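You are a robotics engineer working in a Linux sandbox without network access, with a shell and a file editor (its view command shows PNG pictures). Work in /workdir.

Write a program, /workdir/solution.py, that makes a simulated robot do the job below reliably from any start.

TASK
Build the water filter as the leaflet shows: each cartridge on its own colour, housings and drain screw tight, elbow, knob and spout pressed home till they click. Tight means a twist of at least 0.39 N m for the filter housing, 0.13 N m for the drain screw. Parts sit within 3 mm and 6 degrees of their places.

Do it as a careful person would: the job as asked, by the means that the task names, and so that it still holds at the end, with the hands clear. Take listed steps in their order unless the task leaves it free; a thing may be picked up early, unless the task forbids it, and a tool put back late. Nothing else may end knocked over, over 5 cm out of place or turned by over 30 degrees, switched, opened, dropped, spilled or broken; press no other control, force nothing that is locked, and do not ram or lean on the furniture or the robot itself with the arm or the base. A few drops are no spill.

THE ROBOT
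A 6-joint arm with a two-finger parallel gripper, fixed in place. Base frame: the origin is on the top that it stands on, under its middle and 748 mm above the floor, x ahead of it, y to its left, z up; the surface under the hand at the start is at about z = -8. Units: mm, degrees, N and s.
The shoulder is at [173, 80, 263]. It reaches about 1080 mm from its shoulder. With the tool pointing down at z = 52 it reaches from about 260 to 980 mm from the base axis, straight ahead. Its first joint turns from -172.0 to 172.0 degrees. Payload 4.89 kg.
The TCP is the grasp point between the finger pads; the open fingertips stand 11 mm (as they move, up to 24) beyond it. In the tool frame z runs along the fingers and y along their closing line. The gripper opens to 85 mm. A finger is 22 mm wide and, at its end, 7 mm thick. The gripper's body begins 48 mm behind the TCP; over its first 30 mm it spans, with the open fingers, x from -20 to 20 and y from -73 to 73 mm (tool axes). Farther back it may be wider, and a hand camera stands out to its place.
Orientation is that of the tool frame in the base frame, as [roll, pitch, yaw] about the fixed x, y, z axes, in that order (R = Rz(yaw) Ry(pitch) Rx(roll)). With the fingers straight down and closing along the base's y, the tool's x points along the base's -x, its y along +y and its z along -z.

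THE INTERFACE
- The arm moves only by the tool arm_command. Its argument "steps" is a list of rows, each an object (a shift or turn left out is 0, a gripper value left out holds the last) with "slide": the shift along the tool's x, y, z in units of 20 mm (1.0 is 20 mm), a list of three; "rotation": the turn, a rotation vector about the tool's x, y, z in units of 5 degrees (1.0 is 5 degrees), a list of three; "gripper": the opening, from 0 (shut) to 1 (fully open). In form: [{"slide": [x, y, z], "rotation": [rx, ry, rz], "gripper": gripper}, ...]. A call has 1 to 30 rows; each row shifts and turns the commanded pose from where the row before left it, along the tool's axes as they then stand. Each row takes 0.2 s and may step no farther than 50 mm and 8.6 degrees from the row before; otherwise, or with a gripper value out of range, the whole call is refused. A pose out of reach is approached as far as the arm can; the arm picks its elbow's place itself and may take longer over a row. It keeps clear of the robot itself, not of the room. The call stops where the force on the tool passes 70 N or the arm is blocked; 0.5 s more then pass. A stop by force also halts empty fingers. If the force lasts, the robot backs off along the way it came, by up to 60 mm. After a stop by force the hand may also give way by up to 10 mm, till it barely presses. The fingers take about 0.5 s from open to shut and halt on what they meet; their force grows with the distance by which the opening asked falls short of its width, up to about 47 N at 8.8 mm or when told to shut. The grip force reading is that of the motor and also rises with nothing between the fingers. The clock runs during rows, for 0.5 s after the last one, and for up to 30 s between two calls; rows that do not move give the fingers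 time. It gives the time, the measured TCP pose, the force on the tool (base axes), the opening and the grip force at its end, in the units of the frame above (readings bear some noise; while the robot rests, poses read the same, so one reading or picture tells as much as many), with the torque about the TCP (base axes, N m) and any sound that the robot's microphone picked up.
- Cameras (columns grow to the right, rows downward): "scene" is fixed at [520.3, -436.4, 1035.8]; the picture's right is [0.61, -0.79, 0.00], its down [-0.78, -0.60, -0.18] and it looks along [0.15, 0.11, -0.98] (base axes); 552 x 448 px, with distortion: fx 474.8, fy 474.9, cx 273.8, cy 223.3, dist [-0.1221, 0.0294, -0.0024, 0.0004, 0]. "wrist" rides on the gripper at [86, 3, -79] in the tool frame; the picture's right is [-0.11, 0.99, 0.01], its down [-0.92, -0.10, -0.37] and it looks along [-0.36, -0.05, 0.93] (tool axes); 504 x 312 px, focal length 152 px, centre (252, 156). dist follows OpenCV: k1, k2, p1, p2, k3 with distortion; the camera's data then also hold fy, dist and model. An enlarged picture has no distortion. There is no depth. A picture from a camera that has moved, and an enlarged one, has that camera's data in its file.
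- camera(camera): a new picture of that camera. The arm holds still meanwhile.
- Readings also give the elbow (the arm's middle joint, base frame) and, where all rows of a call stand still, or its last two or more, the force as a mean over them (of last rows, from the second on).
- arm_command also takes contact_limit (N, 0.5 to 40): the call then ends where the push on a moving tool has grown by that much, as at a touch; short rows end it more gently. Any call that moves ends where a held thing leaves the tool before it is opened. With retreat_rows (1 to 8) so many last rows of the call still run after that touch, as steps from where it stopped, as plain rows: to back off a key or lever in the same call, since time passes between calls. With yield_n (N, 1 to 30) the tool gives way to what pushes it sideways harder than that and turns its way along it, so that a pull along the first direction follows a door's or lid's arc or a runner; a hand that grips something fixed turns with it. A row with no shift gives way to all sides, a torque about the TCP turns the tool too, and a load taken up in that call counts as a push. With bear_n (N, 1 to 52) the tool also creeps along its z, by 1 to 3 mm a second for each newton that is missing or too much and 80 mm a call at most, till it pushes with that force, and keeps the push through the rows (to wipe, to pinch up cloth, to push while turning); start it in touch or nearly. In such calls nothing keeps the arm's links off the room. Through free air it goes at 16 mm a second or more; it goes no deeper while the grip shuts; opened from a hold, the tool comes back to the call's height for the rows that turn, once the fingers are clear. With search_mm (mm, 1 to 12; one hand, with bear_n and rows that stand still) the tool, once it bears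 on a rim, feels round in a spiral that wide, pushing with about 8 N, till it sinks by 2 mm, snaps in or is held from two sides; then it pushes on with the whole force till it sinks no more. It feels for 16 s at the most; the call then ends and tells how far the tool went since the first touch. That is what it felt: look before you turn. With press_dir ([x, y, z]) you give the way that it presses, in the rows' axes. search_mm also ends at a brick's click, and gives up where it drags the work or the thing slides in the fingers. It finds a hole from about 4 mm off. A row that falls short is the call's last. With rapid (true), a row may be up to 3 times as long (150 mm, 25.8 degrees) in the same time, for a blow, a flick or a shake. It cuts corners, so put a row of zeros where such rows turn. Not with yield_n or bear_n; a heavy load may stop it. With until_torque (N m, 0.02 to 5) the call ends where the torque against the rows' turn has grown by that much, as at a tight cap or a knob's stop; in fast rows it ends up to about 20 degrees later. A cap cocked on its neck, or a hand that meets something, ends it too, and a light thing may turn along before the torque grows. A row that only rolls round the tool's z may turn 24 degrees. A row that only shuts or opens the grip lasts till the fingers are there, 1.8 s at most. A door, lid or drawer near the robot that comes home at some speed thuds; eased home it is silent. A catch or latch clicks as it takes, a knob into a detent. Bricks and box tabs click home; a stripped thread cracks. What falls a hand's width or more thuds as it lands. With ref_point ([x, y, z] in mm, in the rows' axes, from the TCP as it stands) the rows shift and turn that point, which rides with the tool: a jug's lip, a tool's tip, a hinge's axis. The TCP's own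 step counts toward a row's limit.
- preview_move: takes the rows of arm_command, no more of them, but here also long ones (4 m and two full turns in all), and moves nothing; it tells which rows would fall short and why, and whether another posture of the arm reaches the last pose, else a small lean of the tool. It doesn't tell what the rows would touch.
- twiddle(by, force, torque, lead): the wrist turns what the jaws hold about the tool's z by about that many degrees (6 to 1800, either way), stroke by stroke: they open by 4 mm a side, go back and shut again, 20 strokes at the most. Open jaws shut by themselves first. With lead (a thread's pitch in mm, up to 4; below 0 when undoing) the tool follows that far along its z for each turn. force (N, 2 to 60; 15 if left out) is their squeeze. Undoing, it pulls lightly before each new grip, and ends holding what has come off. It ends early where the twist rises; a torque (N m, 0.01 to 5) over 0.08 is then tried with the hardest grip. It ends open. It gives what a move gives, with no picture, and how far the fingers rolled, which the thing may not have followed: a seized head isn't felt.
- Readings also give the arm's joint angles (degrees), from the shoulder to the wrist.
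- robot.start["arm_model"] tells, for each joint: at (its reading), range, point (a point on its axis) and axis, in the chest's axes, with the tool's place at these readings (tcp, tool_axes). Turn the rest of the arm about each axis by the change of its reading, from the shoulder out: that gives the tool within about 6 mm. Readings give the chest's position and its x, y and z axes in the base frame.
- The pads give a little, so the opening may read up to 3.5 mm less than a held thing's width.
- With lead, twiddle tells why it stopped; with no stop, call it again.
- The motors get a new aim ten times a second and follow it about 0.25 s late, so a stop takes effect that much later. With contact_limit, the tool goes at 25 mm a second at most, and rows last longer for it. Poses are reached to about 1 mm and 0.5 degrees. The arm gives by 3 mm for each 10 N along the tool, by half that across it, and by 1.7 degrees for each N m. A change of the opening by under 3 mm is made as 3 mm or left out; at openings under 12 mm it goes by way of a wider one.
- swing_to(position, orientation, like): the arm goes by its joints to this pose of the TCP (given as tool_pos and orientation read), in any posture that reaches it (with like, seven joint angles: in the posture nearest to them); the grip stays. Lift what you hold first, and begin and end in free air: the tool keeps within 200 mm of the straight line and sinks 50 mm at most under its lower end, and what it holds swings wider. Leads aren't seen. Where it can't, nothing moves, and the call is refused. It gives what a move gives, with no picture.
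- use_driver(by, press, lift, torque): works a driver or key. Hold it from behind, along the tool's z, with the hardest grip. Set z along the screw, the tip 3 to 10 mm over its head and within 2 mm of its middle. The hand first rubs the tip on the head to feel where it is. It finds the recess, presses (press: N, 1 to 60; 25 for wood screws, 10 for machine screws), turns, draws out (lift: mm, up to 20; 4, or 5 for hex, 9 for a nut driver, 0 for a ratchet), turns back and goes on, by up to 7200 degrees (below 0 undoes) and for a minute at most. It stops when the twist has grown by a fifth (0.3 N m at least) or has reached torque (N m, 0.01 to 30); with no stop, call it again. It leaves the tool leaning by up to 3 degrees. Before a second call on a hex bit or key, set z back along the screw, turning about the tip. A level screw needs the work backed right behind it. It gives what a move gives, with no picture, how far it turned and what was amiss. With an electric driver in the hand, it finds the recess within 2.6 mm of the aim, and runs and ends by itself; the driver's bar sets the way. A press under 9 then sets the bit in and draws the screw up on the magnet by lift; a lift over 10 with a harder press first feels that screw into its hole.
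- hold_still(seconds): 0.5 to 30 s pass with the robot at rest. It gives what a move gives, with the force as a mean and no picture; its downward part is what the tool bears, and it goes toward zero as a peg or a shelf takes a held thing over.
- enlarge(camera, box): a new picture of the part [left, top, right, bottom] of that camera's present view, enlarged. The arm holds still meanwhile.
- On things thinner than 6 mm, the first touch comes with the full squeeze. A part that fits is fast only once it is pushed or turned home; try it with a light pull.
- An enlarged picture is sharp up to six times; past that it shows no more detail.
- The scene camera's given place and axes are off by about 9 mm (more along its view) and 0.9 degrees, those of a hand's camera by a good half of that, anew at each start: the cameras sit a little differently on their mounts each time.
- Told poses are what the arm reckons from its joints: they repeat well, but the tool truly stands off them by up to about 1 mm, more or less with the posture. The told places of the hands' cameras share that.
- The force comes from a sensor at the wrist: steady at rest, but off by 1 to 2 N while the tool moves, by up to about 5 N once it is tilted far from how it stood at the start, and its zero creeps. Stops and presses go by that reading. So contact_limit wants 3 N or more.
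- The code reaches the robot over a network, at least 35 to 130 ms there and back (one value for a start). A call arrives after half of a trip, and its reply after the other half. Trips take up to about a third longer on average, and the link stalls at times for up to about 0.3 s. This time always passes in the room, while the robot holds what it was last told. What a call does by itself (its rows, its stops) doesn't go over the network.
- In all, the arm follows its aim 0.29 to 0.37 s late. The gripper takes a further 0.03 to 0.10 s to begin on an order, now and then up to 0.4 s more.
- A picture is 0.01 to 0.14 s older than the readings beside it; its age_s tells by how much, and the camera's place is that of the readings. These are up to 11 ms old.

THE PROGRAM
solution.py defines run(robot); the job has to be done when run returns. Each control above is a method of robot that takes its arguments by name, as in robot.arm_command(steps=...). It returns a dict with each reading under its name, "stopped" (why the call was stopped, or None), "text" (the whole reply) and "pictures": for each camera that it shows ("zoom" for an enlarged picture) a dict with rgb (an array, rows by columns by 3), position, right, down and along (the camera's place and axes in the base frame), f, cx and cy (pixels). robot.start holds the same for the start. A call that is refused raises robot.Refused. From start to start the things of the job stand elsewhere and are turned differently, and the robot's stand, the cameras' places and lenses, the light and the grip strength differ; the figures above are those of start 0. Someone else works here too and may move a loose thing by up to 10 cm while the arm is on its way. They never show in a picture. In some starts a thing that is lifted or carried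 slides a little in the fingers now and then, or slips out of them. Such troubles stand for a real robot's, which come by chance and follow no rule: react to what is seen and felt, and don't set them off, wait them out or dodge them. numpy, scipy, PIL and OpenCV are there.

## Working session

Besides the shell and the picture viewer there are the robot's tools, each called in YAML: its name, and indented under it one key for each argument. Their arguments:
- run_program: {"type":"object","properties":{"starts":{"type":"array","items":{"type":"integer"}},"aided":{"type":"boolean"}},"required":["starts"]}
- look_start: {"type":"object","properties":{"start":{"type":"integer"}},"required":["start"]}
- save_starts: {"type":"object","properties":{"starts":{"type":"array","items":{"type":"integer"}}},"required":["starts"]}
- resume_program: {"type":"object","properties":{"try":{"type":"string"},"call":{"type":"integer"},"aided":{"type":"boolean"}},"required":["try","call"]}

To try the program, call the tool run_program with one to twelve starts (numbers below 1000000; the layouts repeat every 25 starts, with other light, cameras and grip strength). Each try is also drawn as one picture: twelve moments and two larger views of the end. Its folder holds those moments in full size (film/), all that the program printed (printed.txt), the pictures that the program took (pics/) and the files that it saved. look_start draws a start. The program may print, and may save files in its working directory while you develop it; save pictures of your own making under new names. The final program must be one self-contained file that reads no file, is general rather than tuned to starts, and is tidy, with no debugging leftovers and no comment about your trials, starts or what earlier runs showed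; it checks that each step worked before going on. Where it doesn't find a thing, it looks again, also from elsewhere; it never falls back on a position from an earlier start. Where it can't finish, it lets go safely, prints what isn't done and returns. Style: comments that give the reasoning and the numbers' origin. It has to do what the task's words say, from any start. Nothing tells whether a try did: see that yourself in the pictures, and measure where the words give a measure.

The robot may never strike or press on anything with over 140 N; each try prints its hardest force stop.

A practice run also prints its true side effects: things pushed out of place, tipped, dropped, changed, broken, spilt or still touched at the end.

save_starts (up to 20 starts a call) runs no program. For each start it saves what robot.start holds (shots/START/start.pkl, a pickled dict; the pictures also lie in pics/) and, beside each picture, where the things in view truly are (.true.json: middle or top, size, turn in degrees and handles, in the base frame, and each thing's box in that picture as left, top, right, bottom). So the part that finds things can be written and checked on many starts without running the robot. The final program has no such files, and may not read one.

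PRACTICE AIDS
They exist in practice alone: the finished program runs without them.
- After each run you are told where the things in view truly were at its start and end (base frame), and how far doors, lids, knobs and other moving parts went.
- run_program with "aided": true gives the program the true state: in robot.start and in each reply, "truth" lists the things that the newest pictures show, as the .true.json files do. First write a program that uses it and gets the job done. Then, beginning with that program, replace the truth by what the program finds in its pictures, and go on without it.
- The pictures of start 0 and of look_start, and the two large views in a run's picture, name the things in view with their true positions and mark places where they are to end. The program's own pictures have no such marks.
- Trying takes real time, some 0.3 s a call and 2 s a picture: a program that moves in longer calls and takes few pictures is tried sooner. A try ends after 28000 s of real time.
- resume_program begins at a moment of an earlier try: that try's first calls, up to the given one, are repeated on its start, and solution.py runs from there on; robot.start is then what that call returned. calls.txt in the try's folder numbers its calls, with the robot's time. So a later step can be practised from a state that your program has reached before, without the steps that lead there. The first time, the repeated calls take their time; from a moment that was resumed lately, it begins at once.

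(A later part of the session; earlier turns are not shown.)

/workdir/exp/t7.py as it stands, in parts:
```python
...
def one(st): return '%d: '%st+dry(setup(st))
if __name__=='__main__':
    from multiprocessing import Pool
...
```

```bash
cd /workdir; sed -n 100,185p runs/020_start202/printed.txt | cut -c1-190 | grep -v "over \|guide"
```

```text
350 #240   down [0.3 0.1 0.8] [ 0.3 -0.3  2. ] stopped in row 10: the force on the tool
354 #243   match core tube 1 0.70 [-0.3 -0.2 -0.4] 0.5 TRUE[ 1.2 -0.5  0.2] tilt 0
354 #243   sits [-0.4 -0.5 -0.4] lean 0.5 yaw 0.0
354 #243   sits [-0.4 -0.5 -0.4] lean 0.5 yaw 0.0
354 #243   proud -0.4
354 #243 PART 6 orange cartridge 76.0
354 #243   plan az 114 tilt 0 -> az 150 tilt 0 cost 1 2 [ 776.5 -374.4   37.6]
358 #245   match orange cartridge 1 0.81 [-0.2 -0.3  0.3] 0.2 TRUE[ 0.6 -0.3 -1. ] tilt 0
365 #249   gripped 43.3 42.5 [-0.2 -1.   0.9] 60.6
365 #250   match orange cartridge 1 0.76 [ 0.1 -0.  -0.3] 0.6 TRUE[ 0.5 -0.2 -0.7] tilt 0
372 #253   in hand 0.81 0.92 aside 1.0 [ 0.8 -0.2 -0.8] [ 0.2 -1.   0. ] TRUE[ 0.9 -0.1 -0.7] tilt 1 TRUE[ 1.7 -0.3 -1.6] tilt 1
372 #254   base 0.81 [ 0.8 -0.4  0. ] 0.12 [ 688.4 -343.9   -6.4]
383 #261   down [-0.5  0.5  0.9] [ 0.1 -0.5  0.5] stopped in row 7: the force on the tool 
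386 #264   match orange cartridge 1 0.86 [-1.2  0.6  2.3] 0.5 TRUE[ 1.3  0.1 -2. ] tilt 0
386 #264   sits [-1.3 -0.3  2.3] lean 0.5 yaw 0.0
386 #264   sits [-1.3 -0.3  2.3] lean 0.5 yaw 0.0
386 #264   proud 2.3
386 #264 PART 7 black cartridge 0.0
386 #264   plan az 155 tilt 0 -> az 150 tilt -0 cost 1 2 [ 704.9 -321.1   37.6]
391 #266   match black cartridge 1 0.74 [-0.7 -0.1  0.4] 0.2 TRUE[ 1.1 -0.1 -1.2] tilt 0
398 #270   gripped 42.2 42.5 [-0.2 -0.3  0.9] 59.9
398 #271   match black cartridge 1 0.79 [ 0.1 -0.7 -0.1] 0.5 TRUE[ 0.1  0.6 -1.1] tilt 0
404 #274   in hand 0.80 0.79 aside 0.3 [-0.1  0.1 -0.3] [ 0.  -0.1 -0.1] TRUE[ 0.3  0.8 -0.6] tilt 1 TRUE[ 0.1  0.7 -0.9] tilt 1
404 #276   base 0.79 [ 0.3 -0.5  0. ] 0.12 [ 688.5 -344.2   -6.4]
415 #283   down [ 0.4 -0.6  4.6] [ 0.2 -0.8 -0.9] stopped in row 6: the force on the tool 
418 #285   searched [ 0.1 -0.6  0.8] [-0.5  0.6  0.7]
421 #288   match black cartridge 1 0.77 [ 0.  -0.2  0.9] 1.2 TRUE[ 1.  -0.3 -0.7] tilt 0
421 #288   sits [ 0.1 -0.1  0.9] lean 1.2 yaw 0.0
421 #288   sits [ 0.1 -0.1  0.9] lean 1.2 yaw 0.0
421 #288   proud 0.9
421 #288 PART 8 white cartridge -76.0
421 #288   plan az 142 tilt 0 -> az 150 tilt 0 cost 1 2 [ 632.7 -268.1   37.6]
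426 #290   match white cartridge 1 0.83 [ 0.1 -0.3  0.3] 0.3 TRUE[ 0.7 -0.2 -1.2] tilt 0
433 #294   gripped 43.3 42.5 [-0.1 -0.3  0.5] 60.4
433 #295   rival 0.79 0.89 [ 0.1 -0.1  0.6]
433 #295   match white cartridge 1 0.89 [-0.3  0.   0.3] 0.5 TRUE[ 1.  -0.3 -1.5] tilt 0
438 #298   in hand 0.84 0.84 aside 1.3 [-0.8 -0.3  0.2] [ 0.1 -0.7 -0.1] TRUE[ 0.8 -0.  -1.2] tilt 1 TRUE[ 0.3  0.6 -1. ] tilt 1
438 #299   base 0.65 [-0.1 -0.4 -0. ] 0.12 [ 688.2 -344.5   -6.4]
448 #306   down [-0.  -1.   4.8] [0.5 0.2 0. ] stopped in row 5: the force on the tool 
452 #308   searched [-0.3 -0.9  1.2] [ 1.3 -0.1  0. ]
455 #311   match white cartridge 1 0.82 [-1.3 -0.4  2.7] 0.8 TRUE[ 0.9 -0.6 -2.4] tilt 0
455 #311   sits [-0.8 -1.1  2.7] lean 0.8 yaw 0.0
455 #311   sits [-0.8 -1.1  2.7] lean 0.8 yaw 0.0
455 #311   proud 2.7
455 #311 PART 9 housing 76.0
455 #311   plan az 180 tilt -40 -> az 60 tilt 50 cost 10 14 [ 776.6 -375.1   37.9]
460 #313   match housing 1 0.55 [-2.1  0.1  0.1] 0.4 TRUE[ 2.3  1.1 -1.4] tilt 90
468 #317   gripped 59.9 59.8 [-0.2  0.2  0.7] 59.9
468 #318   rival 0.54 0.61 [-2.  -0.  -0.2]
468 #318   match housing 1 0.61 [-1.8  0.1 -0. ] 1.0 TRUE[ 4.   1.  -1.4] tilt 90
478 #322   in hand 0.58 0.62 aside 1.9 [0.1 0.1 1.6] [-0.1  0.2 -0.6] TRUE[ 1.1  1.4 -4. ] tilt 2 TRUE[ 0.4  0.3 -3. ] tilt 2
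478 #323   base 0.67 [ 0.2 -0.  -0. ] 0.37 [ 688.  -344.1   -6.4]
488 #330   down [0.2 1.  6.1] [ 2.  -1.4 -2.7] stopped in row 3: the force on the tool 
494 #332     STOP stopped in row 4: it sank and bears again, or is held from two sides; the commanded pose is now the measured one
495 #333   searched [0.3 1.1 6.1] [-0.4 -0.9 -2.6]
501 #337   in hand 0.44 0.67 aside 4.1 [-0.3  0.3  3.4] [-0.1  1.2 -0.5] TRUE[ 1.8  1.9 -4.1] tilt 0 TRUE[ 0.4 -0.  -1.7] tilt 0
501 #338   base 0.70 [ 1.2  1.7 -0. ] 0.63 [ 689.2 -342.4   -6.4]
511 #345   down [0.6 1.3 3.6] [ 4.8 -3.6 -6.1] stopped in row 5: the force on the tool 
516 #347     STOP stopped in row 4: it sank and bears again, or is held from two sides; the commanded pose is now the measured one
518 #348   searched [0.6 1.2 3.6] [-1.2  0.2  0.5]
524 #351   in hand 0.56 0.44 aside 2.9 [0.9 0.  0.8] [-0.1  1.4 -0.3] TRUE[ 1.   0.9 -2.3] tilt 0 TRUE[ 0.4 -0.2 -2.5] tilt 0
524 #352   base 0.06 [-0.5 -1.8  0. ] 1.35 [ 688.7 -344.2   -6.4]
528 #353     HEARD thud
532 #358   base sought 0.39 [-45.6 -15.5   0. ] 10.80 [ 643.6 -357.9   -6.4]
541 #361   in hand 0.39 0.54 aside 10.2 [-0.6 -0.2 -8. ] [ 0.2 -2.9  0.8] TRUE[ 0.6  0.2 -1.6] tilt 1 TRUE[ 4.8  4.9 -6.5] tilt 1
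541 #362   base 0.38 [-0.6  1.   0. ] 0.49 [ 643.  -356.9   -6.4]
550 #368   down [-0.8 -1.7 34.6] [ 0.2 -0.7 -0.4] stopped in row 15: the force on the tool
553 #370   searched [-0.7 -2.  29.2] [-1.4 -1.6 -0.1]
555 #371   down [-0.9 -2.2 18.3] [ 0.2 -0.7  1.6] stopped in row 5: the force on the tool 
575 #374   searched [-3.  -4.9 13.5] [-2.2  3.  -1.3]
576 #375   down [-3.1 -4.9 13.3] [-1.2  0.9  1.3] stopped in row 1: the force on the tool 
596 #378   searched [ 0.4 -1.8 11.2] [ 1.9 -1.9  1.8]
```

View /workdir/runs/020_start202/film.png

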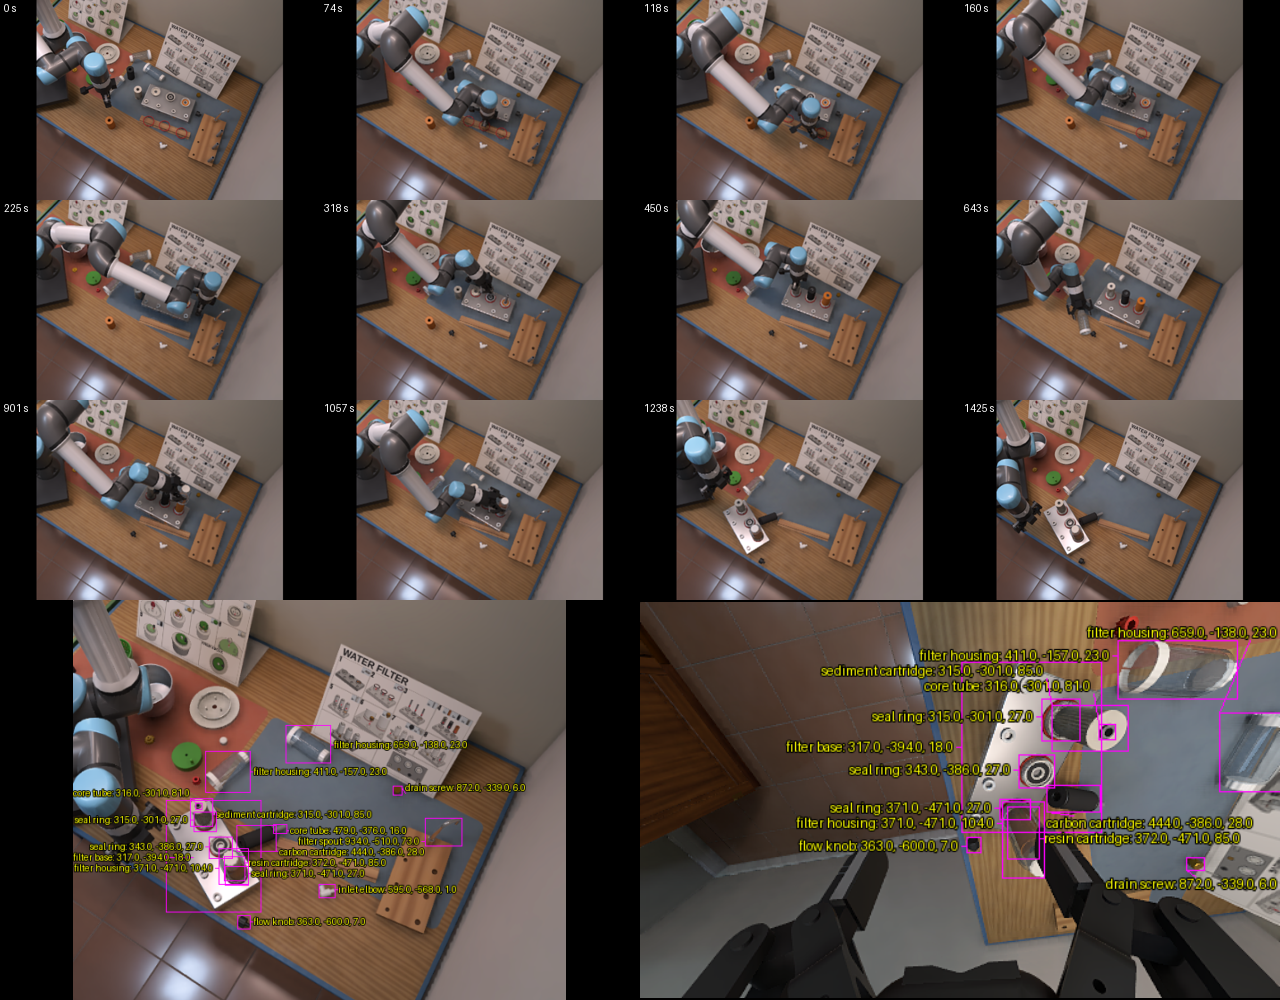

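```bash
cd /workdir; cat exp/data.py | head -30; ls runs/020_start202/pics | sed -n '1,6p;400,404p'; sed -n 311,323p runs/020_start202/calls.txt | cut -c1-200; cat runs/020_start202/pics/$(ls runs/020_start202/pics | grep json | sed -n 200p) | head -c 700
```

```text
import json,glob,pickle,os,numpy as np,cv2
from sol import *
def files(d): return sorted(glob.glob(d+'/pics/*_zoom.png'),key=lambda f:int(f.split('/')[-1].split('_')[0]))
def pic(f):
    p=json.load(open(f[:-4]+'.json')); p['rgb']=cv2.imread(f)[...,::-1].copy(); return p
def truth(d):
    a,b=json.load(open(d+'/truth.json')); U=[]
    for t in list(b)+a:
        if not any(u['name']==t['name'] and np.linalg.norm(np.subtract(u['centre'],t['centre']))<30 for u in U): U.append(t)
    return U
def folder(st): return os.path.dirname(sorted(glob.glob(f'/workdir/runs/*_start{st}/log.pkl'))[-1])
def survey(st,n=9):
    d=folder(st); L=pickle.load(open(d+'/log.pkl','rb')); F=iter(files(d)); lens=Pose(*L['lens']); p,R,s,c=L['cal']; out=[]
    for rows,cols,tp,tR,w in L['log'][:n]:
        out.append(Shot(mosaic([[pic(next(F)) for i in range(cols)] for j in range(rows)]),carried(Pose(tp,tR),hand_spheres(w,lens)),c))
    return out,Pose(p,R),s,truth(d)
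000_scene.json
000_scene.png
000_wrist.json
000_wrist.png
002_zoom.json
002_zoom.png
202_zoom.png
204_zoom.json
204_zoom.png
206_zoom.json
206_zoom.png
311 454.6 s enlarge
312 459.5 s arm_command
313 459.5 s enlarge
314 460.9 s arm_command
315 465.1 s arm_command
316 466.4 s arm_command
317 468.4 s arm_command
318 468.4 s enlarge
319 470.0 s arm_command
320 476.8 s arm_command
321 477.9 s arm_command
322 477.9 s enlarge
323 478.0 s enlarge
{"position": [596.3, -454.8, 278.3], "right": [0.9501, -0.3115, 0.018], "down": [-0.2805, -0.8274, 0.4865], "along": [-0.1366, -0.4673, -0.8735], "f": 310.8, "cx": 448.6, "cy": 0.0, "age_s": 0.029}
```

```bash
cd /workdir; grep -h "match housing" runs/020_start20*/printed.txt runs/018*/printed.txt | grep "tilt 90\|tilt 89" | cut -c1-120 | awk '{$1="";$2="";print}' | head -50
```

```text
  match housing 1 0.55 [-2.1 0.1 0.1] 0.4 TRUE[ 2.3 1.1 -1.4] tilt 90
  match housing 1 0.61 [-1.8 0.1 -0. ] 1.0 TRUE[ 4. 1. -1.4] tilt 90
  match housing 2 0.34 [ 0.1 -0.5 -5.1] 1.0 TRUE[ -0.1 -13.6 -2.7] tilt 90
  match housing 2 0.64 [-0.4 -0.3 -0.1] 0.2 TRUE[ 0.4 -0.1 -0.9] tilt 90
  match housing 1 0.54 [0.5 1.4 0.3] 0.1 TRUE[-0.1 -1.5 -1.2] tilt 90
  match housing 1 0.67 [-0.8 1.9 -0.6] 1.4 TRUE[ 0.7 -3.5 -1.6] tilt 90
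  match housing 2 0.16 [12.8 -7. -0.2] 0.3 TRUE[ -79.9 -98.8 -176.7] tilt 90
  match housing 2 0.15 [-0. 1.5 -1.6] 1.1 TRUE[-136. 150.3 -65.4] tilt 90
  match housing 2 0.17 [ 1. -0.6 -0.9] 0.5 TRUE[ -2.2 -12.8 -34.7] tilt 90
  match housing 2 0.12 [ 0.5 -0.5 0.6] 0.5 TRUE[-133.3 207.5 -36.2] tilt 90
  match housing 2 0.64 [-0.3 0.1 -0.2] 0.3 TRUE[ 0.3 -0. -1. ] tilt 90
  match housing 1 0.63 [-0.2 -0.4 0.1] 0.6 TRUE[ 0.5 0.4 -1.1] tilt 90
  match housing 1 0.61 [ 0.7 0.6 -0.2] 1.1 TRUE[-0.2 -0.3 -0.9] tilt 90
  match housing 2 0.25 [1. 1.8 2.3] 1.0 TRUE[ 95.8 142.5 -37.9] tilt 90
  match housing 2 0.24 [-1.2 -3.1 -2.1] 1.7 TRUE[ 84.8 154.2 1.1] tilt 90
  match housing 2 0.10 [ 0.2 0. -0.9] 0.6 TRUE[131.2 154. -0.3] tilt 90
  match housing 2 0.25 [0. 1.9 2.1] 0.4 TRUE[ 95.5 142.1 -37.7] tilt 90
  match housing 2 0.25 [-8.8 1.1 0.3] 1.1 TRUE[141.5 132.6 -1.3] tilt 90
  match housing 2 0.27 [-1.6 1. 4.6] 0.6 TRUE[ 97.1 141.8 -40.2] tilt 90
  match housing 2 0.24 [-0.6 2. 1.3] 1.9 TRUE[ 96.5 141.5 -36.9] tilt 90
  match housing 2 0.25 [-0.3 1. 2.4] 0.5 TRUE[ 93.2 145.1 -38.1] tilt 90
  match housing 2 0.35 [-4.3 7.5 -0.2] 0.5 TRUE[ 97.4 138.8 -35.5] tilt 90
  match housing 2 0.17 [-1. -0.7 0.4] 3.1 TRUE[154.2 163.1 -1.5] tilt 90
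  match housing 1 0.55 [0.9 0.1 0. ] 0.3 TRUE[-1.4 -0.2 -1.9] tilt 90
  match housing 1 0.52 [-0.9 0.2 -0.6] 0.5 TRUE[-0.5 -0.4 -1.3] tilt 90
  match housing 1 0.55 [ 0.1 -0.6 -0. ] 0.3 TRUE[-0.5 0.3 -1.9] tilt 90
  match housing 1 0.59 [-0.6 0.5 -0.3] 1.1 TRUE[ 0.1 -0.2 -1.5] tilt 90
  match housing 1 0.51 [ 0.5 -0. 0.1] 0.4 TRUE[-0.9 0.5 -1.8] tilt 90
  match housing 1 0.53 [-1.2 -0.1 -0.1] 2.1 TRUE[ 0.2 0.6 -1.6] tilt 90
  match housing 1 0.52 [-1.4 0.9 0.3] 0.2 TRUE[ 1. -1.1 -1. ] tilt 90
  match housing 1 0.59 [ 0.9 0.5 -0.4] 0.1 TRUE[ 0. -0.6 -0.6] tilt 90
  match housing 2 0.72 [ 1.2 -1.2 -1.1] 0.2 TRUE[-0.7 -0.1 0.3] tilt 90
  match housing 1 0.54 [ 0.1 -0.2 0. ] 0.2 TRUE[-0.9 0.1 0.3] tilt 90
  match housing 1 0.55 [ 0.4 -0.9 0.1] 0.6 TRUE[-1.2 1. 0.2] tilt 90
  match housing 1 0.63 [-0.4 -0.1 0.2] 0.3 TRUE[ 0.1 0.2 -0.6] tilt 90
  match housing 1 0.60 [-0.4 0.6 -0.1] 1.3 TRUE[-0.5 -0.5 -0.5] tilt 90
  match housing 1 0.68 [-0.1 -0.5 -0.4] 0.1 TRUE[ 1. 1.1 -0.6] tilt 90
  match housing 1 0.59 [-0.3 -0.5 -0.1] 0.3 TRUE[ 1.2 1.5 -0.4] tilt 90
  match housing 1 0.58 [-0.5 0.3 0. ] 0.3 TRUE[ 0.5 -0.1 -1. ] tilt 90
  match housing 1 0.63 [0.4 0.6 0.7] 1.5 TRUE[ 0.1 0.3 -1.7] tilt 90
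  match housing 1 0.61 [-0.1 -0. 0.1] 0.3 TRUE[ 0.9 -0.5 -0.8] tilt 90
  match housing 1 0.61 [ 1.5 0.1 -0.3] 0.7 TRUE[ 0.4 -0.7 -0.5] tilt 90
  match housing 1 0.47 [-0.9 2.4 0.4] 0.3 TRUE[ 0.4 -0.5 -1.5] tilt 90
  match housing 1 0.60 [-0.3 -0.5 0.1] 0.8 TRUE[ 0.7 -0.9 -1.6] tilt 90
  match housing 1 0.58 [0.8 0.2 0. ] 0.3 TRUE[-0. 0.5 -1. ] tilt 90
  match housing 1 0.53 [ 0.4 -0.1 0.5] 0.4 TRUE[-1.5 -0.4 -1.5] tilt 90
  match housing 1 0.60 [ 0.1 -0.3 -0. ] 0.2 TRUE[-0.1 1.8 -1. ] tilt 90
  match housing 1 0.61 [-1.5 0.2 0.1] 1.9 TRUE[ 0.4 0.6 -1.1] tilt 90
  match housing 1 0.58 [-0.3 1.7 0.2] 0.2 TRUE[-0.4 -1.3 -0.7] tilt 90
  match housing 1 0.65 [-0.7 -0.9 -0.6] 0.9 TRUE[ 0.3 -0.4 -0.1] tilt 90
```

```bash
cd /workdir; export OMP_NUM_THREADS=1 OPENBLAS_NUM_THREADS=1; cat > tmp/v.py <<'E'
import cv2,numpy as np,sys
d=sys.argv[1]; ims=[]
for n in sys.argv[2:]:
    im=cv2.imread(f'runs/{d}/pics/{int(n):03d}_zoom.png'); im=cv2.resize(im,None,fx=1.4,fy=1.4,interpolation=cv2.INTER_CUBIC); cv2.putText(im,n,(5,20),0,0.7,(0,255,255),2); ims.append(im)
if len(ims)%2: ims.append(ims[0]*0)
cv2.imwrite('tmp/m1.png',np.vstack([np.hstack(ims[i:i+2]) for i in range(0,len(ims),2)]))
E
python3 tmp/v.py 020_start202 313 318 322 337
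```

```text
[ WARN:0@0.014] global loadsave.cpp:275 findDecoder imread_('runs/020_start202/pics/313_zoom.png'): can't open/read file: check file path/integrity
Traceback (most recent call last):
  File "/workdir/tmp/v.py", line 4, in <module>
    im=cv2.imread(f'runs/{d}/pics/{int(n):03d}_zoom.png'); im=cv2.resize(im,None,fx=1.4,fy=1.4,interpolation=cv2.INTER_CUBIC); cv2.putText(im,n,(5,20),0,0.7,(0,255,255),2); ims.append(im)
                                                              ~~~~~~~~~~^^^^^^^^^^^^^^^^^^^^^^^^^^^^^^^^^^^^^^^^^^^^^^^^^^^^^
cv2.error: OpenCV(4.12.0) /io/opencv/modules/imgproc/src/resize.cpp:4208: error: (-215:Assertion failed) !ssize.empty() in function 'resize'
```

View /workdir/tmp/m1.png

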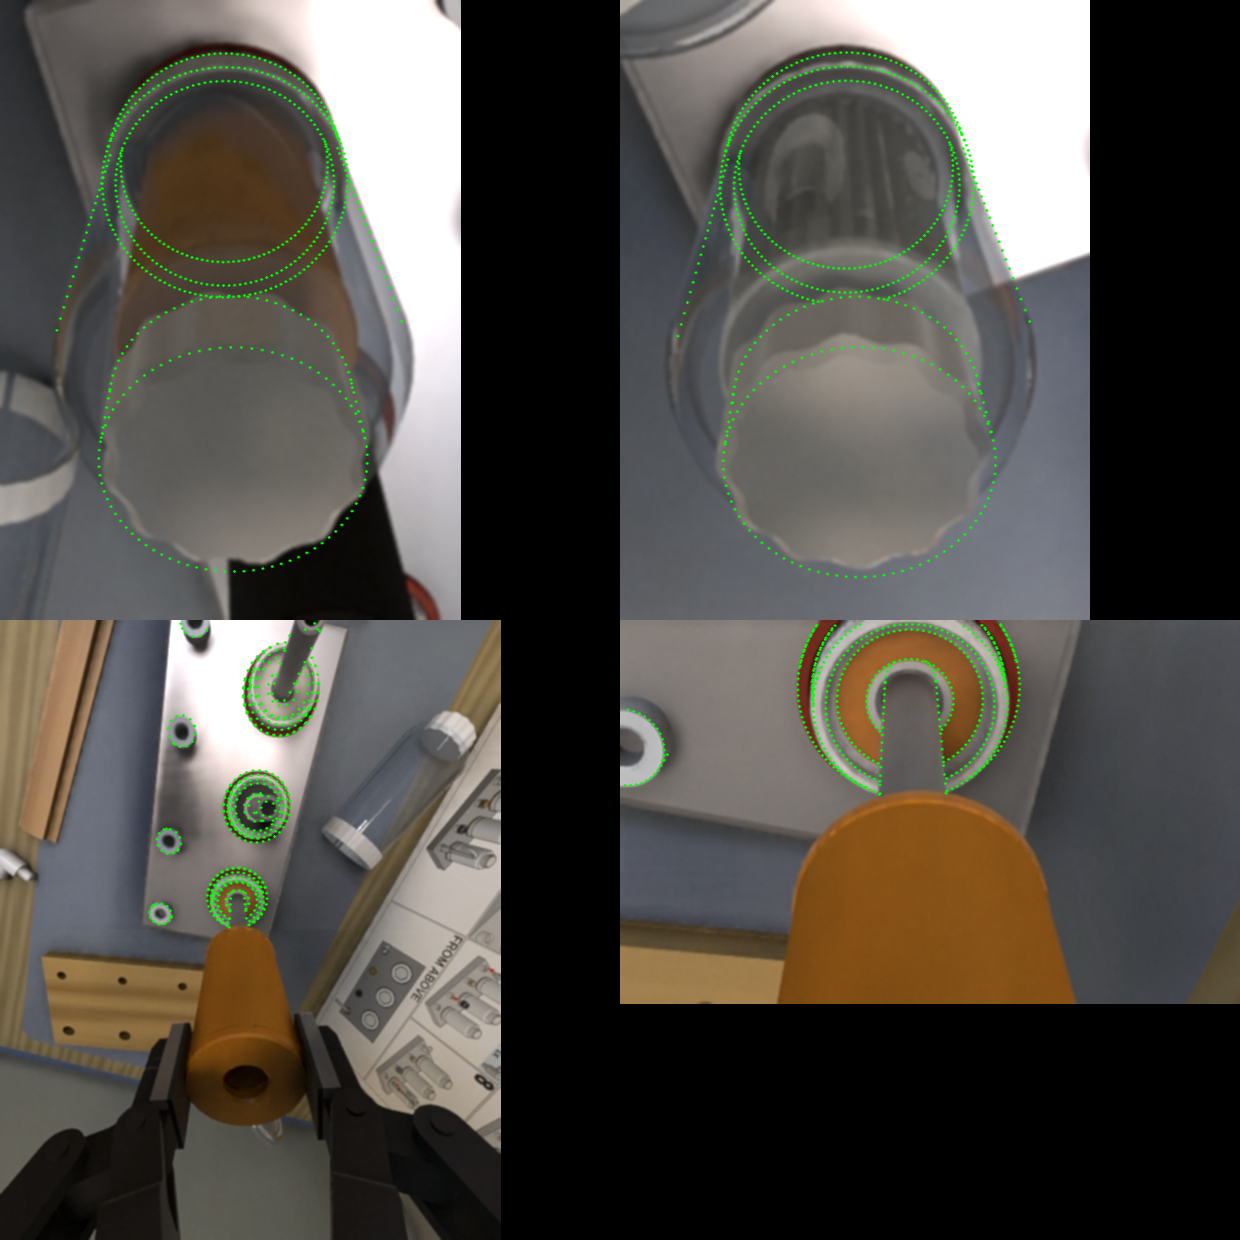

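```bash
cd /workdir; export OMP_NUM_THREADS=1 OPENBLAS_NUM_THREADS=1; cat > exp/v.py <<'E'
"v.py run call call ... -> tmp/m1.png with the zoom pictures taken at these calls"
import cv2,numpy as np,sys,glob
def bycall(d):
    F=sorted(glob.glob(f'/workdir/runs/{d}/pics/*_zoom.png'),key=lambda f:int(f.split('/')[-1].split('_')[0]))
    C=[int(l.split()[0]) for l in open(f'/workdir/runs/{d}/calls.txt') if 'enlarge' in l]
    return dict(zip(C,F))
if __name__=='__main__':
    M=bycall(sys.argv[1]); ims=[]
    for n in sys.argv[2:]:
        n=min(M,key=lambda c:abs(c-int(n))); im=cv2.imread(M[n]); cv2.putText(im,str(n),(5,20),0,0.6,(0,255,255),2); ims.append(im)
    k=2 if len(ims)<5 else 3
    while len(ims)%k: ims.append(ims[0]*0)
    cv2.imwrite('tmp/m1.png',np.vstack([np.hstack(ims[i:i+k]) for i in range(0,len(ims),k)]))
E
python3 exp/v.py 020_start202 313 318 322 337
```

```text
(no output)
```

View /workdir/tmp/m1.png

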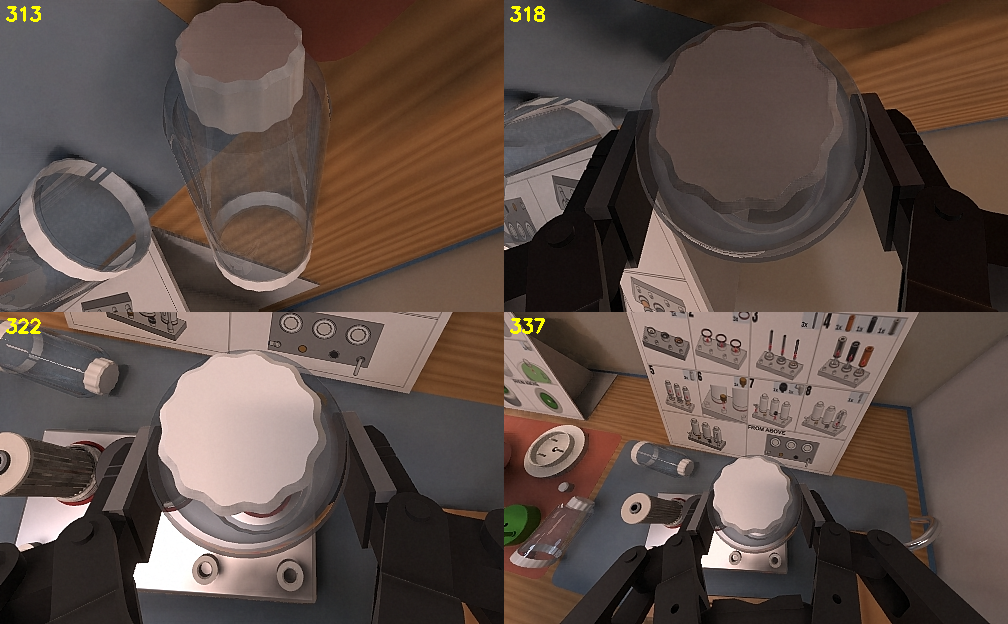

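```bash
cd /workdir; F=runs/020_start204/printed.txt; n=$(grep -n "PART 9" $F | cut -d: -f1); sed -n "$n,\$p" $F | grep -v "  over \|guide\|turned\|twist" | cut -c1-175 | uniq | head -62
```

```text
339 #247 PART 9 housing 76.0
339 #247   plan az 144 tilt -30 -> az 75 tilt 60 cost 13 16 [ 707.8 -330.8   36.3]
344 #249   match housing 1 0.52 [-1.4  0.9  0.3] 0.2 TRUE[ 1.  -1.1 -1. ] tilt 90
352 #253   gripped 59.1 58.9 [ 1.1 -0.3  0.6] 80.2
352 #254   match housing 1 0.59 [ 0.9  0.5 -0.4] 0.1 TRUE[ 0.  -0.6 -0.6] tilt 90
361 #258   in hand 0.64 0.63 aside 1.3 [-0.6 -0.4  1. ] [-0.1 -0.2 -0.6] TRUE[-0.   0.9 -1.2] tilt 1 TRUE[ 0.2  0.2 -0.3] tilt 1
361 #260   base 0.62 [ 0.3 -0.2  0. ] 0.08 [ 628.7 -283.4   -7.3]
371 #267   down [-0.1  1.1  4.4] [ 0.3  0.  -3.8] stopped in row 4: the force on the tool 
391 #270   searched [0.8 5.5 5.2] [-1.  -1.4 -0.5]
397 #274   in hand 0.66 0.63 aside 0.9 [-0.6 -0.3  0.8] [-0.1  0.1 -0.4] TRUE[-0.1  1.1 -0.8] tilt 1 TRUE[0.1 0.6 0.1] tilt 1
397 #276   base 0.45 [-1.8  3.4  0. ] 0.04 [ 626.5 -281.1   -7.3]
407 #283   down [0.1 0.2 7.8] [-0.7  0.7  0.8] stopped in row 3: the force on the tool 
420 #285     STOP stopped in row 4: it sank and bears again, or is held from two sides; the commanded pose is now the measured one
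422 #286   searched [-3.3  3.9  4.8] [-0.4  0.5  0.3]
423 #287   down [-3.3  3.9  4.8] [-0.4  0.8  1. ] stopped in row 3: the force on the tool 
428 #289     STOP stopped in row 4: it sank and bears again, or is held from two sides; the commanded pose is now the measured one
430 #290   searched [-3.7  3.9  4.6] [-1.2  0.8  0.4]
436 #294   in hand 0.63 0.65 aside 0.9 [-0.4 -0.4  0.9] [-0.1  0.2 -0.4] TRUE[-0.5  1.3 -1.7] tilt 0 TRUE[-0.3  0.7 -0.9] tilt 0
436 #296   base 0.65 [-3.8  3.9  0. ] 0.55 [ 622.1 -278.1   -7.3]
446 #303   down [-0.2  0.8  4.6] [0.1 2.2 1. ] stopped in row 4: the force on the tool 
455 #305     STOP stopped in row 4: it sank and bears again, or is held from two sides; the commanded pose is now the measured one
456 #306   searched [-2.6  0.8  4.3] [-0.4  0.3  0.3]
462 #310   in hand 0.65 0.62 aside 1.0 [-0.7 -0.4  0.8] [-0.1 -0.  -0.4] TRUE[-0.6  1.1 -1.4] tilt 0 TRUE[-0.3  0.6 -0.4] tilt 0
462 #312   base 0.64 [-2.4  1.7  0. ] 0.13 [ 619.7 -277.4   -7.3]
473 #319   down [ 0.2 -0.1  4.2] [1.2 2.1 0.8] stopped in row 5: the force on the tool 
480 #321     STOP stopped in row 4: it sank and bears again, or is held from two sides; the commanded pose is now the measured one
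482 #322   searched [-4.  -0.8  4.5] [ 0.1  1.1 -0.1]
housing: it won't go into its seat
495 #327   in hand 0.63 0.66 aside 1.3 [-0.1 -0.2  0.4] [0.  0.9 0.2] TRUE[ 0.6 -0.8 -0.4] tilt 90 TRUE[ 0.6 -0.5 -0.1] tilt 90
509 #336   match housing 2 0.72 [ 1.2 -1.2 -1.1] 0.2 TRUE[-0.7 -0.1  0.3] tilt 90
509 #336   sits [-104.9 -287.5  -78.6] lean 90.3 yaw 0.0
509 #336   plan az 135 tilt -40 -> az 90 tilt 50 cost 10 13 [ 699.2 -325.6   36.3]
514 #338   match housing 1 0.54 [ 0.1 -0.2  0. ] 0.2 TRUE[-0.9  0.1  0.3] tilt 90
523 #342   gripped 59.1 58.9 [ 1.2 -0.4  3.2] 79.8
523 #343   match housing 1 0.55 [ 0.4 -0.9  0.1] 0.6 TRUE[-1.2  1.   0.2] tilt 90
531 #346   in hand 0.55 0.44 aside 2.2 [0.1 0.2 2.2] [-0.1  0.2 -0.6] TRUE[-0.4  0.3  1.1] tilt 0 TRUE[-0.5 -1.4  2.5] tilt 0
531 #348   base 0.69 [-3.2  1.5  0. ] 0.62 [ 616.2 -277.1   -7.3]
541 #355   down [-0.8  0.6  1.9] [ 2.2  2.1 -4.2] stopped in row 5: the force on the tool 
545 #358   match housing 1 0.54 [-0.   0.6  2.8] 0.7 TRUE[-0.5  0.3 -0.1] tilt 0
545 #358   sits [-0.4  0.4  2.8] lean 0.7 yaw 0.0
545 #358   proud 10.7
545 #358   stroke 330
555 #362   base 0.67 [-0.4  0.1  0. ] 0.20 [ 615.8 -277.    -7.3]
632 #385   match housing 1 0.60 [-0.1 -1.2  0.4] 0.3 TRUE[-0.2  0.8  0.2] tilt 0
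632 #385   sits [ 0.8 -0.9  0.4] lean 0.3 yaw 0.0
632 #385   proud 0.4
632 #385 PART 10 housing 0.0
632 #385   plan az 104 tilt 40 -> az 150 tilt -50 cost 10 13 [ 636.4 -258.6   36.3]
643 #389   match housing 1 0.63 [-0.4 -0.1  0.2] 0.3 TRUE[ 0.1  0.2 -0.6] tilt 90
652 #393   gripped 59.1 58.9 [-0.6  1.9 -0.8] 80.1
652 #395   match housing 1 0.60 [-0.4  0.6 -0.1] 1.3 TRUE[-0.5 -0.5 -0.5] tilt 90
660 #399   in hand 0.53 0.54 aside 1.0 [ 0.3 -0.3  0.1] [-0.1  0.5  0.4] TRUE[ 0.1 -0.7 -0.5] tilt 2 TRUE[ 0.4 -0.5 -0.2] tilt 2
660 #400   base 0.65 [ 1.3 -0.4  0. ] 0.73 [ 617.2 -277.4   -7.3]
670 #407   down [-0.  -0.3  3.3] [  5.5  -0.6 -12.6] stopped in row 4: the force on the tool 
683 #410   searched [-18.9   6.6   2.6] [-10.    3.6  12.9]
693 #416   match housing 2 0.51 [-0.7 -0.5  0.8] 2.2 TRUE[-0.2  0.2 -0.6] tilt 0
693 #416   sits [-14.8  -9.3   3.3] lean 0.6 yaw 0.0
693 #416   plan az 145 tilt 0 -> az 150 tilt -1 cost 1 4 [ 638.  -259.3   36.3]
698 #418   match housing 1 0.55 [-0.8  1.1  0.2] 0.4 TRUE[ 0.6 -0.9 -0.7] tilt 0
705 #422   gripped 39.3 38.6 [0.  1.3 0.1] 80.3
705 #423   match housing 1 0.55 [ 0.  -0.   0.1] 0.4 TRUE[ 0.6 -0.9 -0.8] tilt 0
housing: it doesn't come up
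```

```bash
cd /workdir; for s in 203 205 206 208 209; do echo == $s; awk '/PART 9 /{p=1} /PART 12 /{p=0} p' runs/020_start$s/printed.txt | grep "PART\|down\|searched\|proud\|: \|turned.*stopped\|sits" | grep -v "STOP" | cut -c1-100 | sed 's/stopped in row.*//; s/yaw 0.0//' | awk '{$2="";print}' | uniq | tr '\n' '|' | sed 's/|\([0-9]*  PART\)/\n\1/g'; echo; done
```

```text
== 203
387  PART 9 housing -76.0|419  down [-0.6 0.6 1.4] [ 4.5 -3.4 -11.5]|424  sits [1.1 0. 3.4] lean 2.1|430  sits [ 0.4 -0.3 1.7] lean 0.2|430  proud 9.8|494  turned 1024 [-0.2 -0.2 3.7] [-0.6 1.4 -0.1] -0.41 40.0 20.6|504  sits [-1. -0.1 2.5] lean 0.3|504  proud 2.5
504  PART 10 housing 0.0|543  down [ 0.2 -0.1 0.6] [-5. 2.3 8.6]|547  sits [0.8 0.3 3.8] lean 2.0|553  sits [-0.1 -0.5 1.6] lean 0.1|553  proud 9.6|617  turned 1024 [ 0.7 -1. 5. ] [-1.3 -0.7 0.4] -0.31 40.0 20.1|627  sits [-0.7 0.1 1.9] lean 0.2|627  proud 1.9
627  PART 11 housing 76.0|664  down [ 0.1 -0.4 0.6] [ 8.1 -3.3 -7.4]|669  sits [0.6 0.2 3.6] lean 2.1|676  sits [-0.4 -0.2 1.4] lean 0.2|676  proud 9.4|741  turned 1023 [ 0.2 -0.7 3.7] [-0.5 0.3 1.1] -0.65 40.0 21.2|750  sits [-0.3 0.1 2.2] lean 0.3|750  proud 2.2|
== 205
339  PART 9 housing 76.0|374  down [0.5 0.6 0.8] [ 1.4 0.2 -2.5]|378  sits [ 0.1 -0.2 3.4] lean 2.2|384  sits [-0.5 1. 2.1] lean 0.0|384  proud 9.5|409  turned 516 [-0.3 1.7 3.9] [0.5 0.9 0.3] 0.02 36.8 15.9|450  turned 784 [0.4 1.4 4.9] [ 0.8 -0.2 0. ] 0.0 36.8 23.4|489  turned 1000 [0.7 0.7 2.9] [-1.3 0.9 0.1] -0.41 35.8 21.9|500  sits [ 1. -1.2 1. ] lean 0.1|500  proud 1.0
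500  PART 10 housing 0.0|543  down [0.1 1. 1. ] [-1.6 3.1 -1. ]|547  sits [-1.4 0.8 3.2] lean 0.6|554  sits [0.2 0.2 1.1] lean 0.2|554  proud 8.5|609  turned 999 [ 0.8 -0.5 2.1] [ 0.4 0.3 -0.3] -0.13 36.8 13.6|620  sits [0.6 0.1 1.8] lean 0.3|620  proud 1.8
620  PART 11 housing -76.0|662  down [-0.9 -0.1 0.4] [-14.3 7. 15.4]|667  sits [-0.8 -0.7 2.7] lean 1.1|667  proud 10.2|727  turned 998 [-0. -0.4 3.1] [ 0.2 0.6 -0.1] -0.35 36.8 14.0|736  sits [ 0.5 -0.4 1.4] lean 0.2|736  proud 1.4|
== 206
390  PART 9 housing 76.0|420  down [-0.6 -0.1 7. ] [-0.6 3.8 -2.4]|423  searched [-0.6 1. 2.2] [-3. 4.6 -0.3]|428  sits [-0.4 -0.4 2.1] lean 0.5|428  proud 10.1|477  turned 930 [-0.6 1.1 1.1] [-1.9 -0.7 -0.2] -0.05 40.0 23.9|496  sits [0.6 0.2 3. ] lean 0.3|501  proud 1.1
501  PART 10 housing 0.0|535  down [0.2 0.4 1.8] [ 0. 0.2 -0.6]|538  sits [-0.2 0.6 3.5] lean 1.8|544  sits [-0.6 0.1 0.9] lean 0.1|544  proud 8.9|594  turned 930 [-0.1 0.7 2. ] [-2.1 1. 0.7] -0.1 40.0 22.9|609  sits [0.4 0.1 2.4] lean 0.2|609  proud 2.4
609  PART 11 housing -76.0|646  down [-0.3 0.6 0.6] [-10.6 8.6 9.9]|650  sits [-1.4 0.4 3.1] lean 1.7|657  sits [-0.2 0.7 0.8] lean 0.1|657  proud 8.8|706  turned 929 [0.5 1.1 1.8] [-3.4 -1.3 0.5] -0.08 40.0 23.9|722  sits [ 0.2 -0.2 2. ] lean 0.2|722  proud 2.0|
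== 208
393  PART 9 housing -76.0|430  down [-0.9 -0.1 4.1] [-2.6 -0.1 -1.8]|450  searched [-0.2 -1.2 0.2] [2.3 1.4 1.8]|453  sits [3.4 2.6 1.4] lean 1.4|460  sits [0.5 0.4 2.5] lean 0.3|460  proud 9.6|528  turned 1143 [-0.2 0.3 3. ] [ 2.8 -1.2 -0.8] -0.07 35.5 20.6|539  sits [0.2 0.6 1.2] lean 0.2|539  proud 1.2
539  PART 10 housing 0.0|578  down [0.3 0.2 3.2] [-4.3 -4.5 -2.1]|585  searched [0.4 0. 3.7] [-2.4 -2. -0.1]|600  down [0.2 0.5 3.4] [-0.6 -1.7 -2.3]|610  searched [-0.1 0.2 3.6] [-1.2 -1.4 0. ]|625  down [-0.1 0.3 3.6] [-2.3 -1.7 1. ]|632  searched [-0.6 0.3 3.6] [-1.9 -1.8 0.6]|647  down [-0.1 0.2 3.4] [-1.9 -1.9 1.6]|654  searched [-0.3 0.1 3.5] [-1.8 -2. 0.7]|housing:  won't go into its seat|681  sits [ 46.2 261.4 -71. ] lean 90.2|714  down [ 0.3 -0. 0.5] [-0.2 0.8 -4.6]|717  sits [-0.2 -0.3 2.2] lean 0.1|717  proud 9.3|786  turned 1152 [1. 0. 3.3] [ 3.7 -2.5 -0.6] -0.02 35.2 17.2|799  sits [-0.2 0.3 1.5] lean 0.3|799  proud 1.5
799  PART 11 housing 76.0|837  sits [-34.7 258.6 -71.1] lean 90.0|868  down [-0. 0.3 1. ] [ 1.4 -0.2 -1.1]|872  sits [-0.8 0.2 2.9] lean 1.5|872  proud 10.0|927  turned 988 [1.1 0.3 4.8] [-0.5 -0.2 -0.7] 0.03 35.2 20.5|960  turned 1098 [0. 0.5 3.6] [ 1.3 -0.3 0. ] -0.37 34.6 20.7|970  sits [-0.5 0.1 0.5] lean 0.5|970  proud 0.5|
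== 209
333  PART 9 housing 76.0|368  sits [-155.6 -279.7 -71.9] lean 89.1|400  down [-0.3 1.7 5. ] [-2.4 1.1 4.1]|420  searched [-0.4 1.9 6.4] [-2.7 1.1 2.3]|434  down [ 0.6 -0.2 95.9] [-2.4 0.8 3.8]|454  searched [ 0.1 1.4 96.2] [-2.1 0.9 1.7]|461  down [ 0.5 -0.1 95.9] [-2.1 1.1 4.2]|481  searched [ 0.5 1.3 97.1] [-2.1 1. 2. ]|housing:  won't go into its seat|512  sits [-128.6 -292.7 -40.4] lean 0.1|541  down [0.2 0. 3.1] [ 0.1 0.1 -1.7]|560  searched [0.2 1. 3. ] [-0.3 0.3 2.6]|563  sits [-0.8 0.6 3.8] lean 0.2|568  sits [-0.9 -0.2 3.2] lean 0.3|housing:  doesn't come up|588  sits [-1.4 -0.2 3.6] lean 0.3|593  sits [-0.4 0.1 3.2] lean 0.2|housing:  doesn't come up|614  sits [-1. -0. 3.9] lean 0.2|620  sits [-0.5 0.6 2.2] lean 0.4|620  proud 9.5|685  turned 1176 [-0.3 0.9 2.2] [-0.8 0.4 0.1] -0.09 35.6 15.5|702  sits [-0.3 -0.1 0.2] lean 0.3|702  proud 0.2
702  PART 10 housing 0.0|742  down [-0.1 0.1 4.9] [-0.4 1.1 0.2]|762  searched [0.8 1.8 4.6] [2.1 2.5 1.7]|778  down [0.9 0.6 4.7] [0.5 0.4 0.4]|798  searched [1.6 0.7 4.7] [-0.2 0.5 -0.2]|814  down [0.2 0.3 5. ] [-0.3 1. 0.2]|834  searched [0.4 1. 4.8] [0.3 0.5 0. ]|850  down [ 0.2 -0.5 5. ] [ 0.8 -0.1 0.3]|870  searched [-0.4 -0.8 5.2] [ 0.4 -3.2 0.2]|housing:  won't go into its seat|892  sits [ -59.8 -285.5 -40.5] lean 0.1|920  down [ 0.3 -1. 3.3] [-0.8 0.8 0.3]|940  searched [1.2 0.1 2.9] [0.3 0.4 0.3]|944  sits [-0.7 0.3 3.9] lean 1.2|949  sits [-0.6 0.2 3.4] lean 0.2|housing:  doesn't come up|968  sits [-0.6 0.1 3.8] lean 0.7|974  sits [-0.8 0.9 3.6] lean 1.0|1004  down [0.2 0.1 4.1] [-1.1 0.7 0.4]|1024  searched [-0.3 0.9 3.8] [-0.2 0.6 0.4]|1040  down [-1.5 -0.2 3.7] [-0.7 -0.2 0.6]|1060  searched [-0.1 0. 3.6] [0.1 0.6 0.1]|1076  down [-0.8 0.4 3.5] [0. 0.3 0.2]|1096  searched [-0.8 0.9 3.3] [0.4 0.6 0.2]|1112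  down [-0.7 1.2 4.1] [-0.6 0.7 0.3]|1132  searched [-2.1 2.6 3.7] [1. 0.2 0.1]|housing:  won't go into its seat|1153  sits [ -45. -290.6 -40.6] lean 0.1|1182  down [1.3 0.2 3. ] [ 3.8 1.5 -1.8]|1198  searched [ 1.6 10.4 2.6] [ 0.4 -2.7 -0.2]|1206  sits [-6.1 7.6 3. ] lean 0.3|housing:  doesn't come up|1230  sits [-7.5 7.5 2.2] lean 0.9|1276  down [-0.3 0.1 2.9] [ 0.8 -0.1 -1.9]|1296  searched [1.6 1.9 2.3] [0.1 0.2 2.8]|1298  sits [-1. 1.6 3.7] lean 0.2|1304  sits [-0.4 1.3 3.4] lean 0.2|housing:  doesn't come up|1322  sits [-1.5 0. 3.5] lean 1.2|1327  sits [-0.4 0.1 3.2] lean 0.2|1359  down [0.2 0.1 3.8] [0.3 0.4 0.1]|1379  searched [0.6 4.7 3.3] [ 1.7 -2. 1.3]|1395  down [-0.1 1.3 3.7] [1.9 1.6 0. ]|1410  searched [-1.3 9.3 3.4] [ 1.3 -2.2 -0.5]|1443  down [ 0.3 -0.4 3.8] [ 2.9 1.7 -2.8]|1463  searched [0.4 1.6 3. ] [ 0.4 -0.4 0. ]|1466  sits [-1.6 0.9 3.3] lean 0.0|1472  sits [-0.5 -0.2 2. ] lean 0.3|1472  proud 9.3|1543  turned 1176 [-0. -0. 3.1] [-0.7 -1.4 1.2] -0.04 36.0 17.0|1556  sits [ 0.9 -0.2 2. ] lean 0.5|1556  proud 2.0
1556  PART 11 housing -76.0|housing:  jaws missed it|1585  sits [-154.7 130.5 -72.9] lean 90.0|housing:  is not where it was|1610  sits [-237.9 67. -71.9] lean 89.8|1643  down [ 1.8 -1.5 4. ] [ 2.9 0.4 -6.3]|1663  searched [ 2. -1.3 4.4] [ 2.1 -2. 2.2]|1679  down [ 0.7 -0.3 4.3] [-0.2 -1.6 -2.3]|1699  searched [ 1.5 -0.5 4.3] [ 1.5 0.6 -0.7]|1715  down [ 0.7 -0.5 4.4] [ 0.8 -0.7 -6.4]|1735  searched [ 3.4 -1.1 3.8] [ 0.9 -3.4 -0.4]|1751  down [-0.6 -1.1 7.1] [ 0.3 -1.7 -2.3]|1771  searched [-1.5 -6.4 3. ] [ 3.8 -2.7 -1.4]|1772  down [-1.5 -6.5 3. ] [ 0.5 -1.6 -3.1]|1792  searched [-2.4 -7.1 2.8] [ 3.5 -1.9 1.7]|1802  sits [ 2.3 -2.2 2.5] lean 1.5|housing:  doesn't come up|1823  sits [-0.5 -2.4 3.2] lean 1.2|1830  sits [0.9 0.2 3.1] lean 0.8|1860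  down [-1.1 -0.4 4. ] [-0.1 0.4 0.6]|1880  searched [0.7 2.5 3.6] [ 1.1 -2.9 2.1]|1896  down [-1.2 -0.3 3.9] [0. 0.1 1.1]|1916  searched [-1.5 0.8 3.8] [ 0.8 -1.1 0.1]|1932  down [-1.9 -0. 3.9] [ 0.4 -0.4 0.7]|1952  searched [-0.7 0.6 3.7] [ 2.5 -2.6 -0.4]|1968  down [-0.5 -0.2 4. ] [ 0.3 -0.3 0.6]|1988  searched [-0.6 2.4 3.7] [ 0.6 -0.5 0.8]|housing:  won't go into its seat|2008  sits [ 129.9 -293.5 -40.6] lean 0.1|2038  down [0.4 1. 2.7] [ 0.2 -0.8 1.3]|2058  searched [0.9 0.9 2.6] [ 0.6 -0.4 0.5]|2061  sits [-1.3 0.4 2.3] lean 1.5|2061  proud 9.6|2129  turned 1177 [0.3 1.9 1.8] [-0.7 1.6 1.1] -0.1 36.4 19.1|2140  sits [0.8 0.2 0.5] lean 0.7|2140  proud 0.5|
```

```bash
cd /workdir; F=runs/020_start203/printed.txt; n=$(grep -n "PART 12" $F | cut -d: -f1); sed -n "$n,\$p" $F | grep -v "  over \|guide\|turned\|twist" | cut -c1-165 | uniq | head -36
```

```text
750 #426 PART 12 drain screw -38.0
750 #426   plan az 118 tilt 20 -> az 180 tilt 20 cost 2 4 [ 756.  -202.6   39.4]
763 #429   match drain screw 1 0.78 [-0.1 -0.5 -0. ] 0.0 TRUE[ 0.  -0.  -0.5] tilt 0
772 #433   gripped 23.9 23.4 [-1.7  0.7 -0.1] 73.7
772 #434   match drain screw 1 0.65 [ 0.1 -0.1 -0.1] 0.1 TRUE[-0.   0.1 -0.4] tilt 0
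779 #437   in hand 0.67 0.66 aside 0.4 [-1.   0.3  1. ] [-0.2 -0.5 -0.3] TRUE[ 0.2  0.7 -0.7] tilt 0 TRUE[-0.4  0.4  0.6] tilt 0
779 #438   base 0.56 [-0.5  0.4 -0. ] 0.17 [ 691.2 -192.3   -1.7]
784 #443   down [-0.1 -0.3  1.8] [-2.1  0.6 -0.1] stopped in row 5: the force on the tool 
788 #446   match drain screw 1 0.78 [ 0.1 -0.1 -0.5] 0.2 TRUE[-0.5  0.2  2. ] tilt 0
788 #446   sits [-0.2 -0.  -0.5] lean 0.2 yaw 0.0
788 #446   proud 7.9
788 #446   stroke 50
795 #448   base 0.61 [ 0.3 -0.3  0. ] 0.03 [ 691.3 -192.7   -1.7]
795 #449   rival 0.74 0.79 [-0.1 -0.  -0. ]
795 #449   match drain screw 1 0.79 [-0.5 -0.6  0.1] 0.0 TRUE[-0.2  1.   1.4] tilt 0
1026 #554   match drain screw 1 0.82 [ 0.2  0.1 -0. ] 0.6 TRUE[-0.8  0.3 -0.2] tilt 0
1026 #554   sits [-0.  -0.2 -0. ] lean 0.6 yaw 0.0
1026 #554   proud -0.0
1026 #554 PART 13 elbow -100.0
1026 #554   plan az 151 tilt -30 -> az 150 tilt -30 cost 10 88 [503.3  47.3   7.4]
1034 #556   match elbow 1 0.86 [-0.  -0.1 -0. ] 0.1 TRUE[-2.  -1.3 -0.7] tilt 90
elbow: something is in the way
1042 #562   base 0.00 [0. 0. 0.] 0.00 [ 691.3 -192.7   -1.7]
1050 #569   base sought 0.49 [ 0.1  0.2 -0. ] 0.02 [ 691.4 -192.5   -1.7]
1062 #575   match spout 2 0.71 [ 0.  -0.   0.9] 0.2 
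1067 #578     STOP stopped in row 8: the force on the tool passed its limit at 70 N (the readings are from after the stop); the commanded pose is now the measured on
elbow: stopped in row 8: the force on the tool passed its limit at 70 N (the readings are from after the stop); the commanded pose is now the measured one
1071 #582   base 0.00 [0. 0. 0.] 0.00 [ 691.4 -192.5   -1.7]
1078 #588   base sought 0.57 [-0.2  0.2  0. ] 0.12 [ 691.1 -192.3   -1.7]
1091 #592   match knob 2 0.77 [-0.  -0.7 -0.3] 0.8 TRUE[-0.7  0.2 -1.1] tilt 0
1099 #596   match elbow 2 0.83 [ 0.2 -0.4 -0.6] 0.2 TRUE[-2.2 -0.9 -0.1] tilt 90
1099 #596   sits [259.1 -59.8 -47.1] lean 89.8 yaw -63.7
1099 #596   plan az 151 tilt -30 -> az 150 tilt -30 cost 16 93 [503.3  47.3   7.4]
1105 #597     STOP stopped in row 21: the force on the tool passed its limit at 70 N (the readings are from after the stop); the commanded pose is now the measured o
elbow: stopped in row 21: the force on the tool passed its limit at 70 N (the readings are from after the stop); the commanded pose is now the measured one
1109 #601   base 0.00 [0. 0. 0.] 0.00 [ 691.1 -192.3   -1.7]
```

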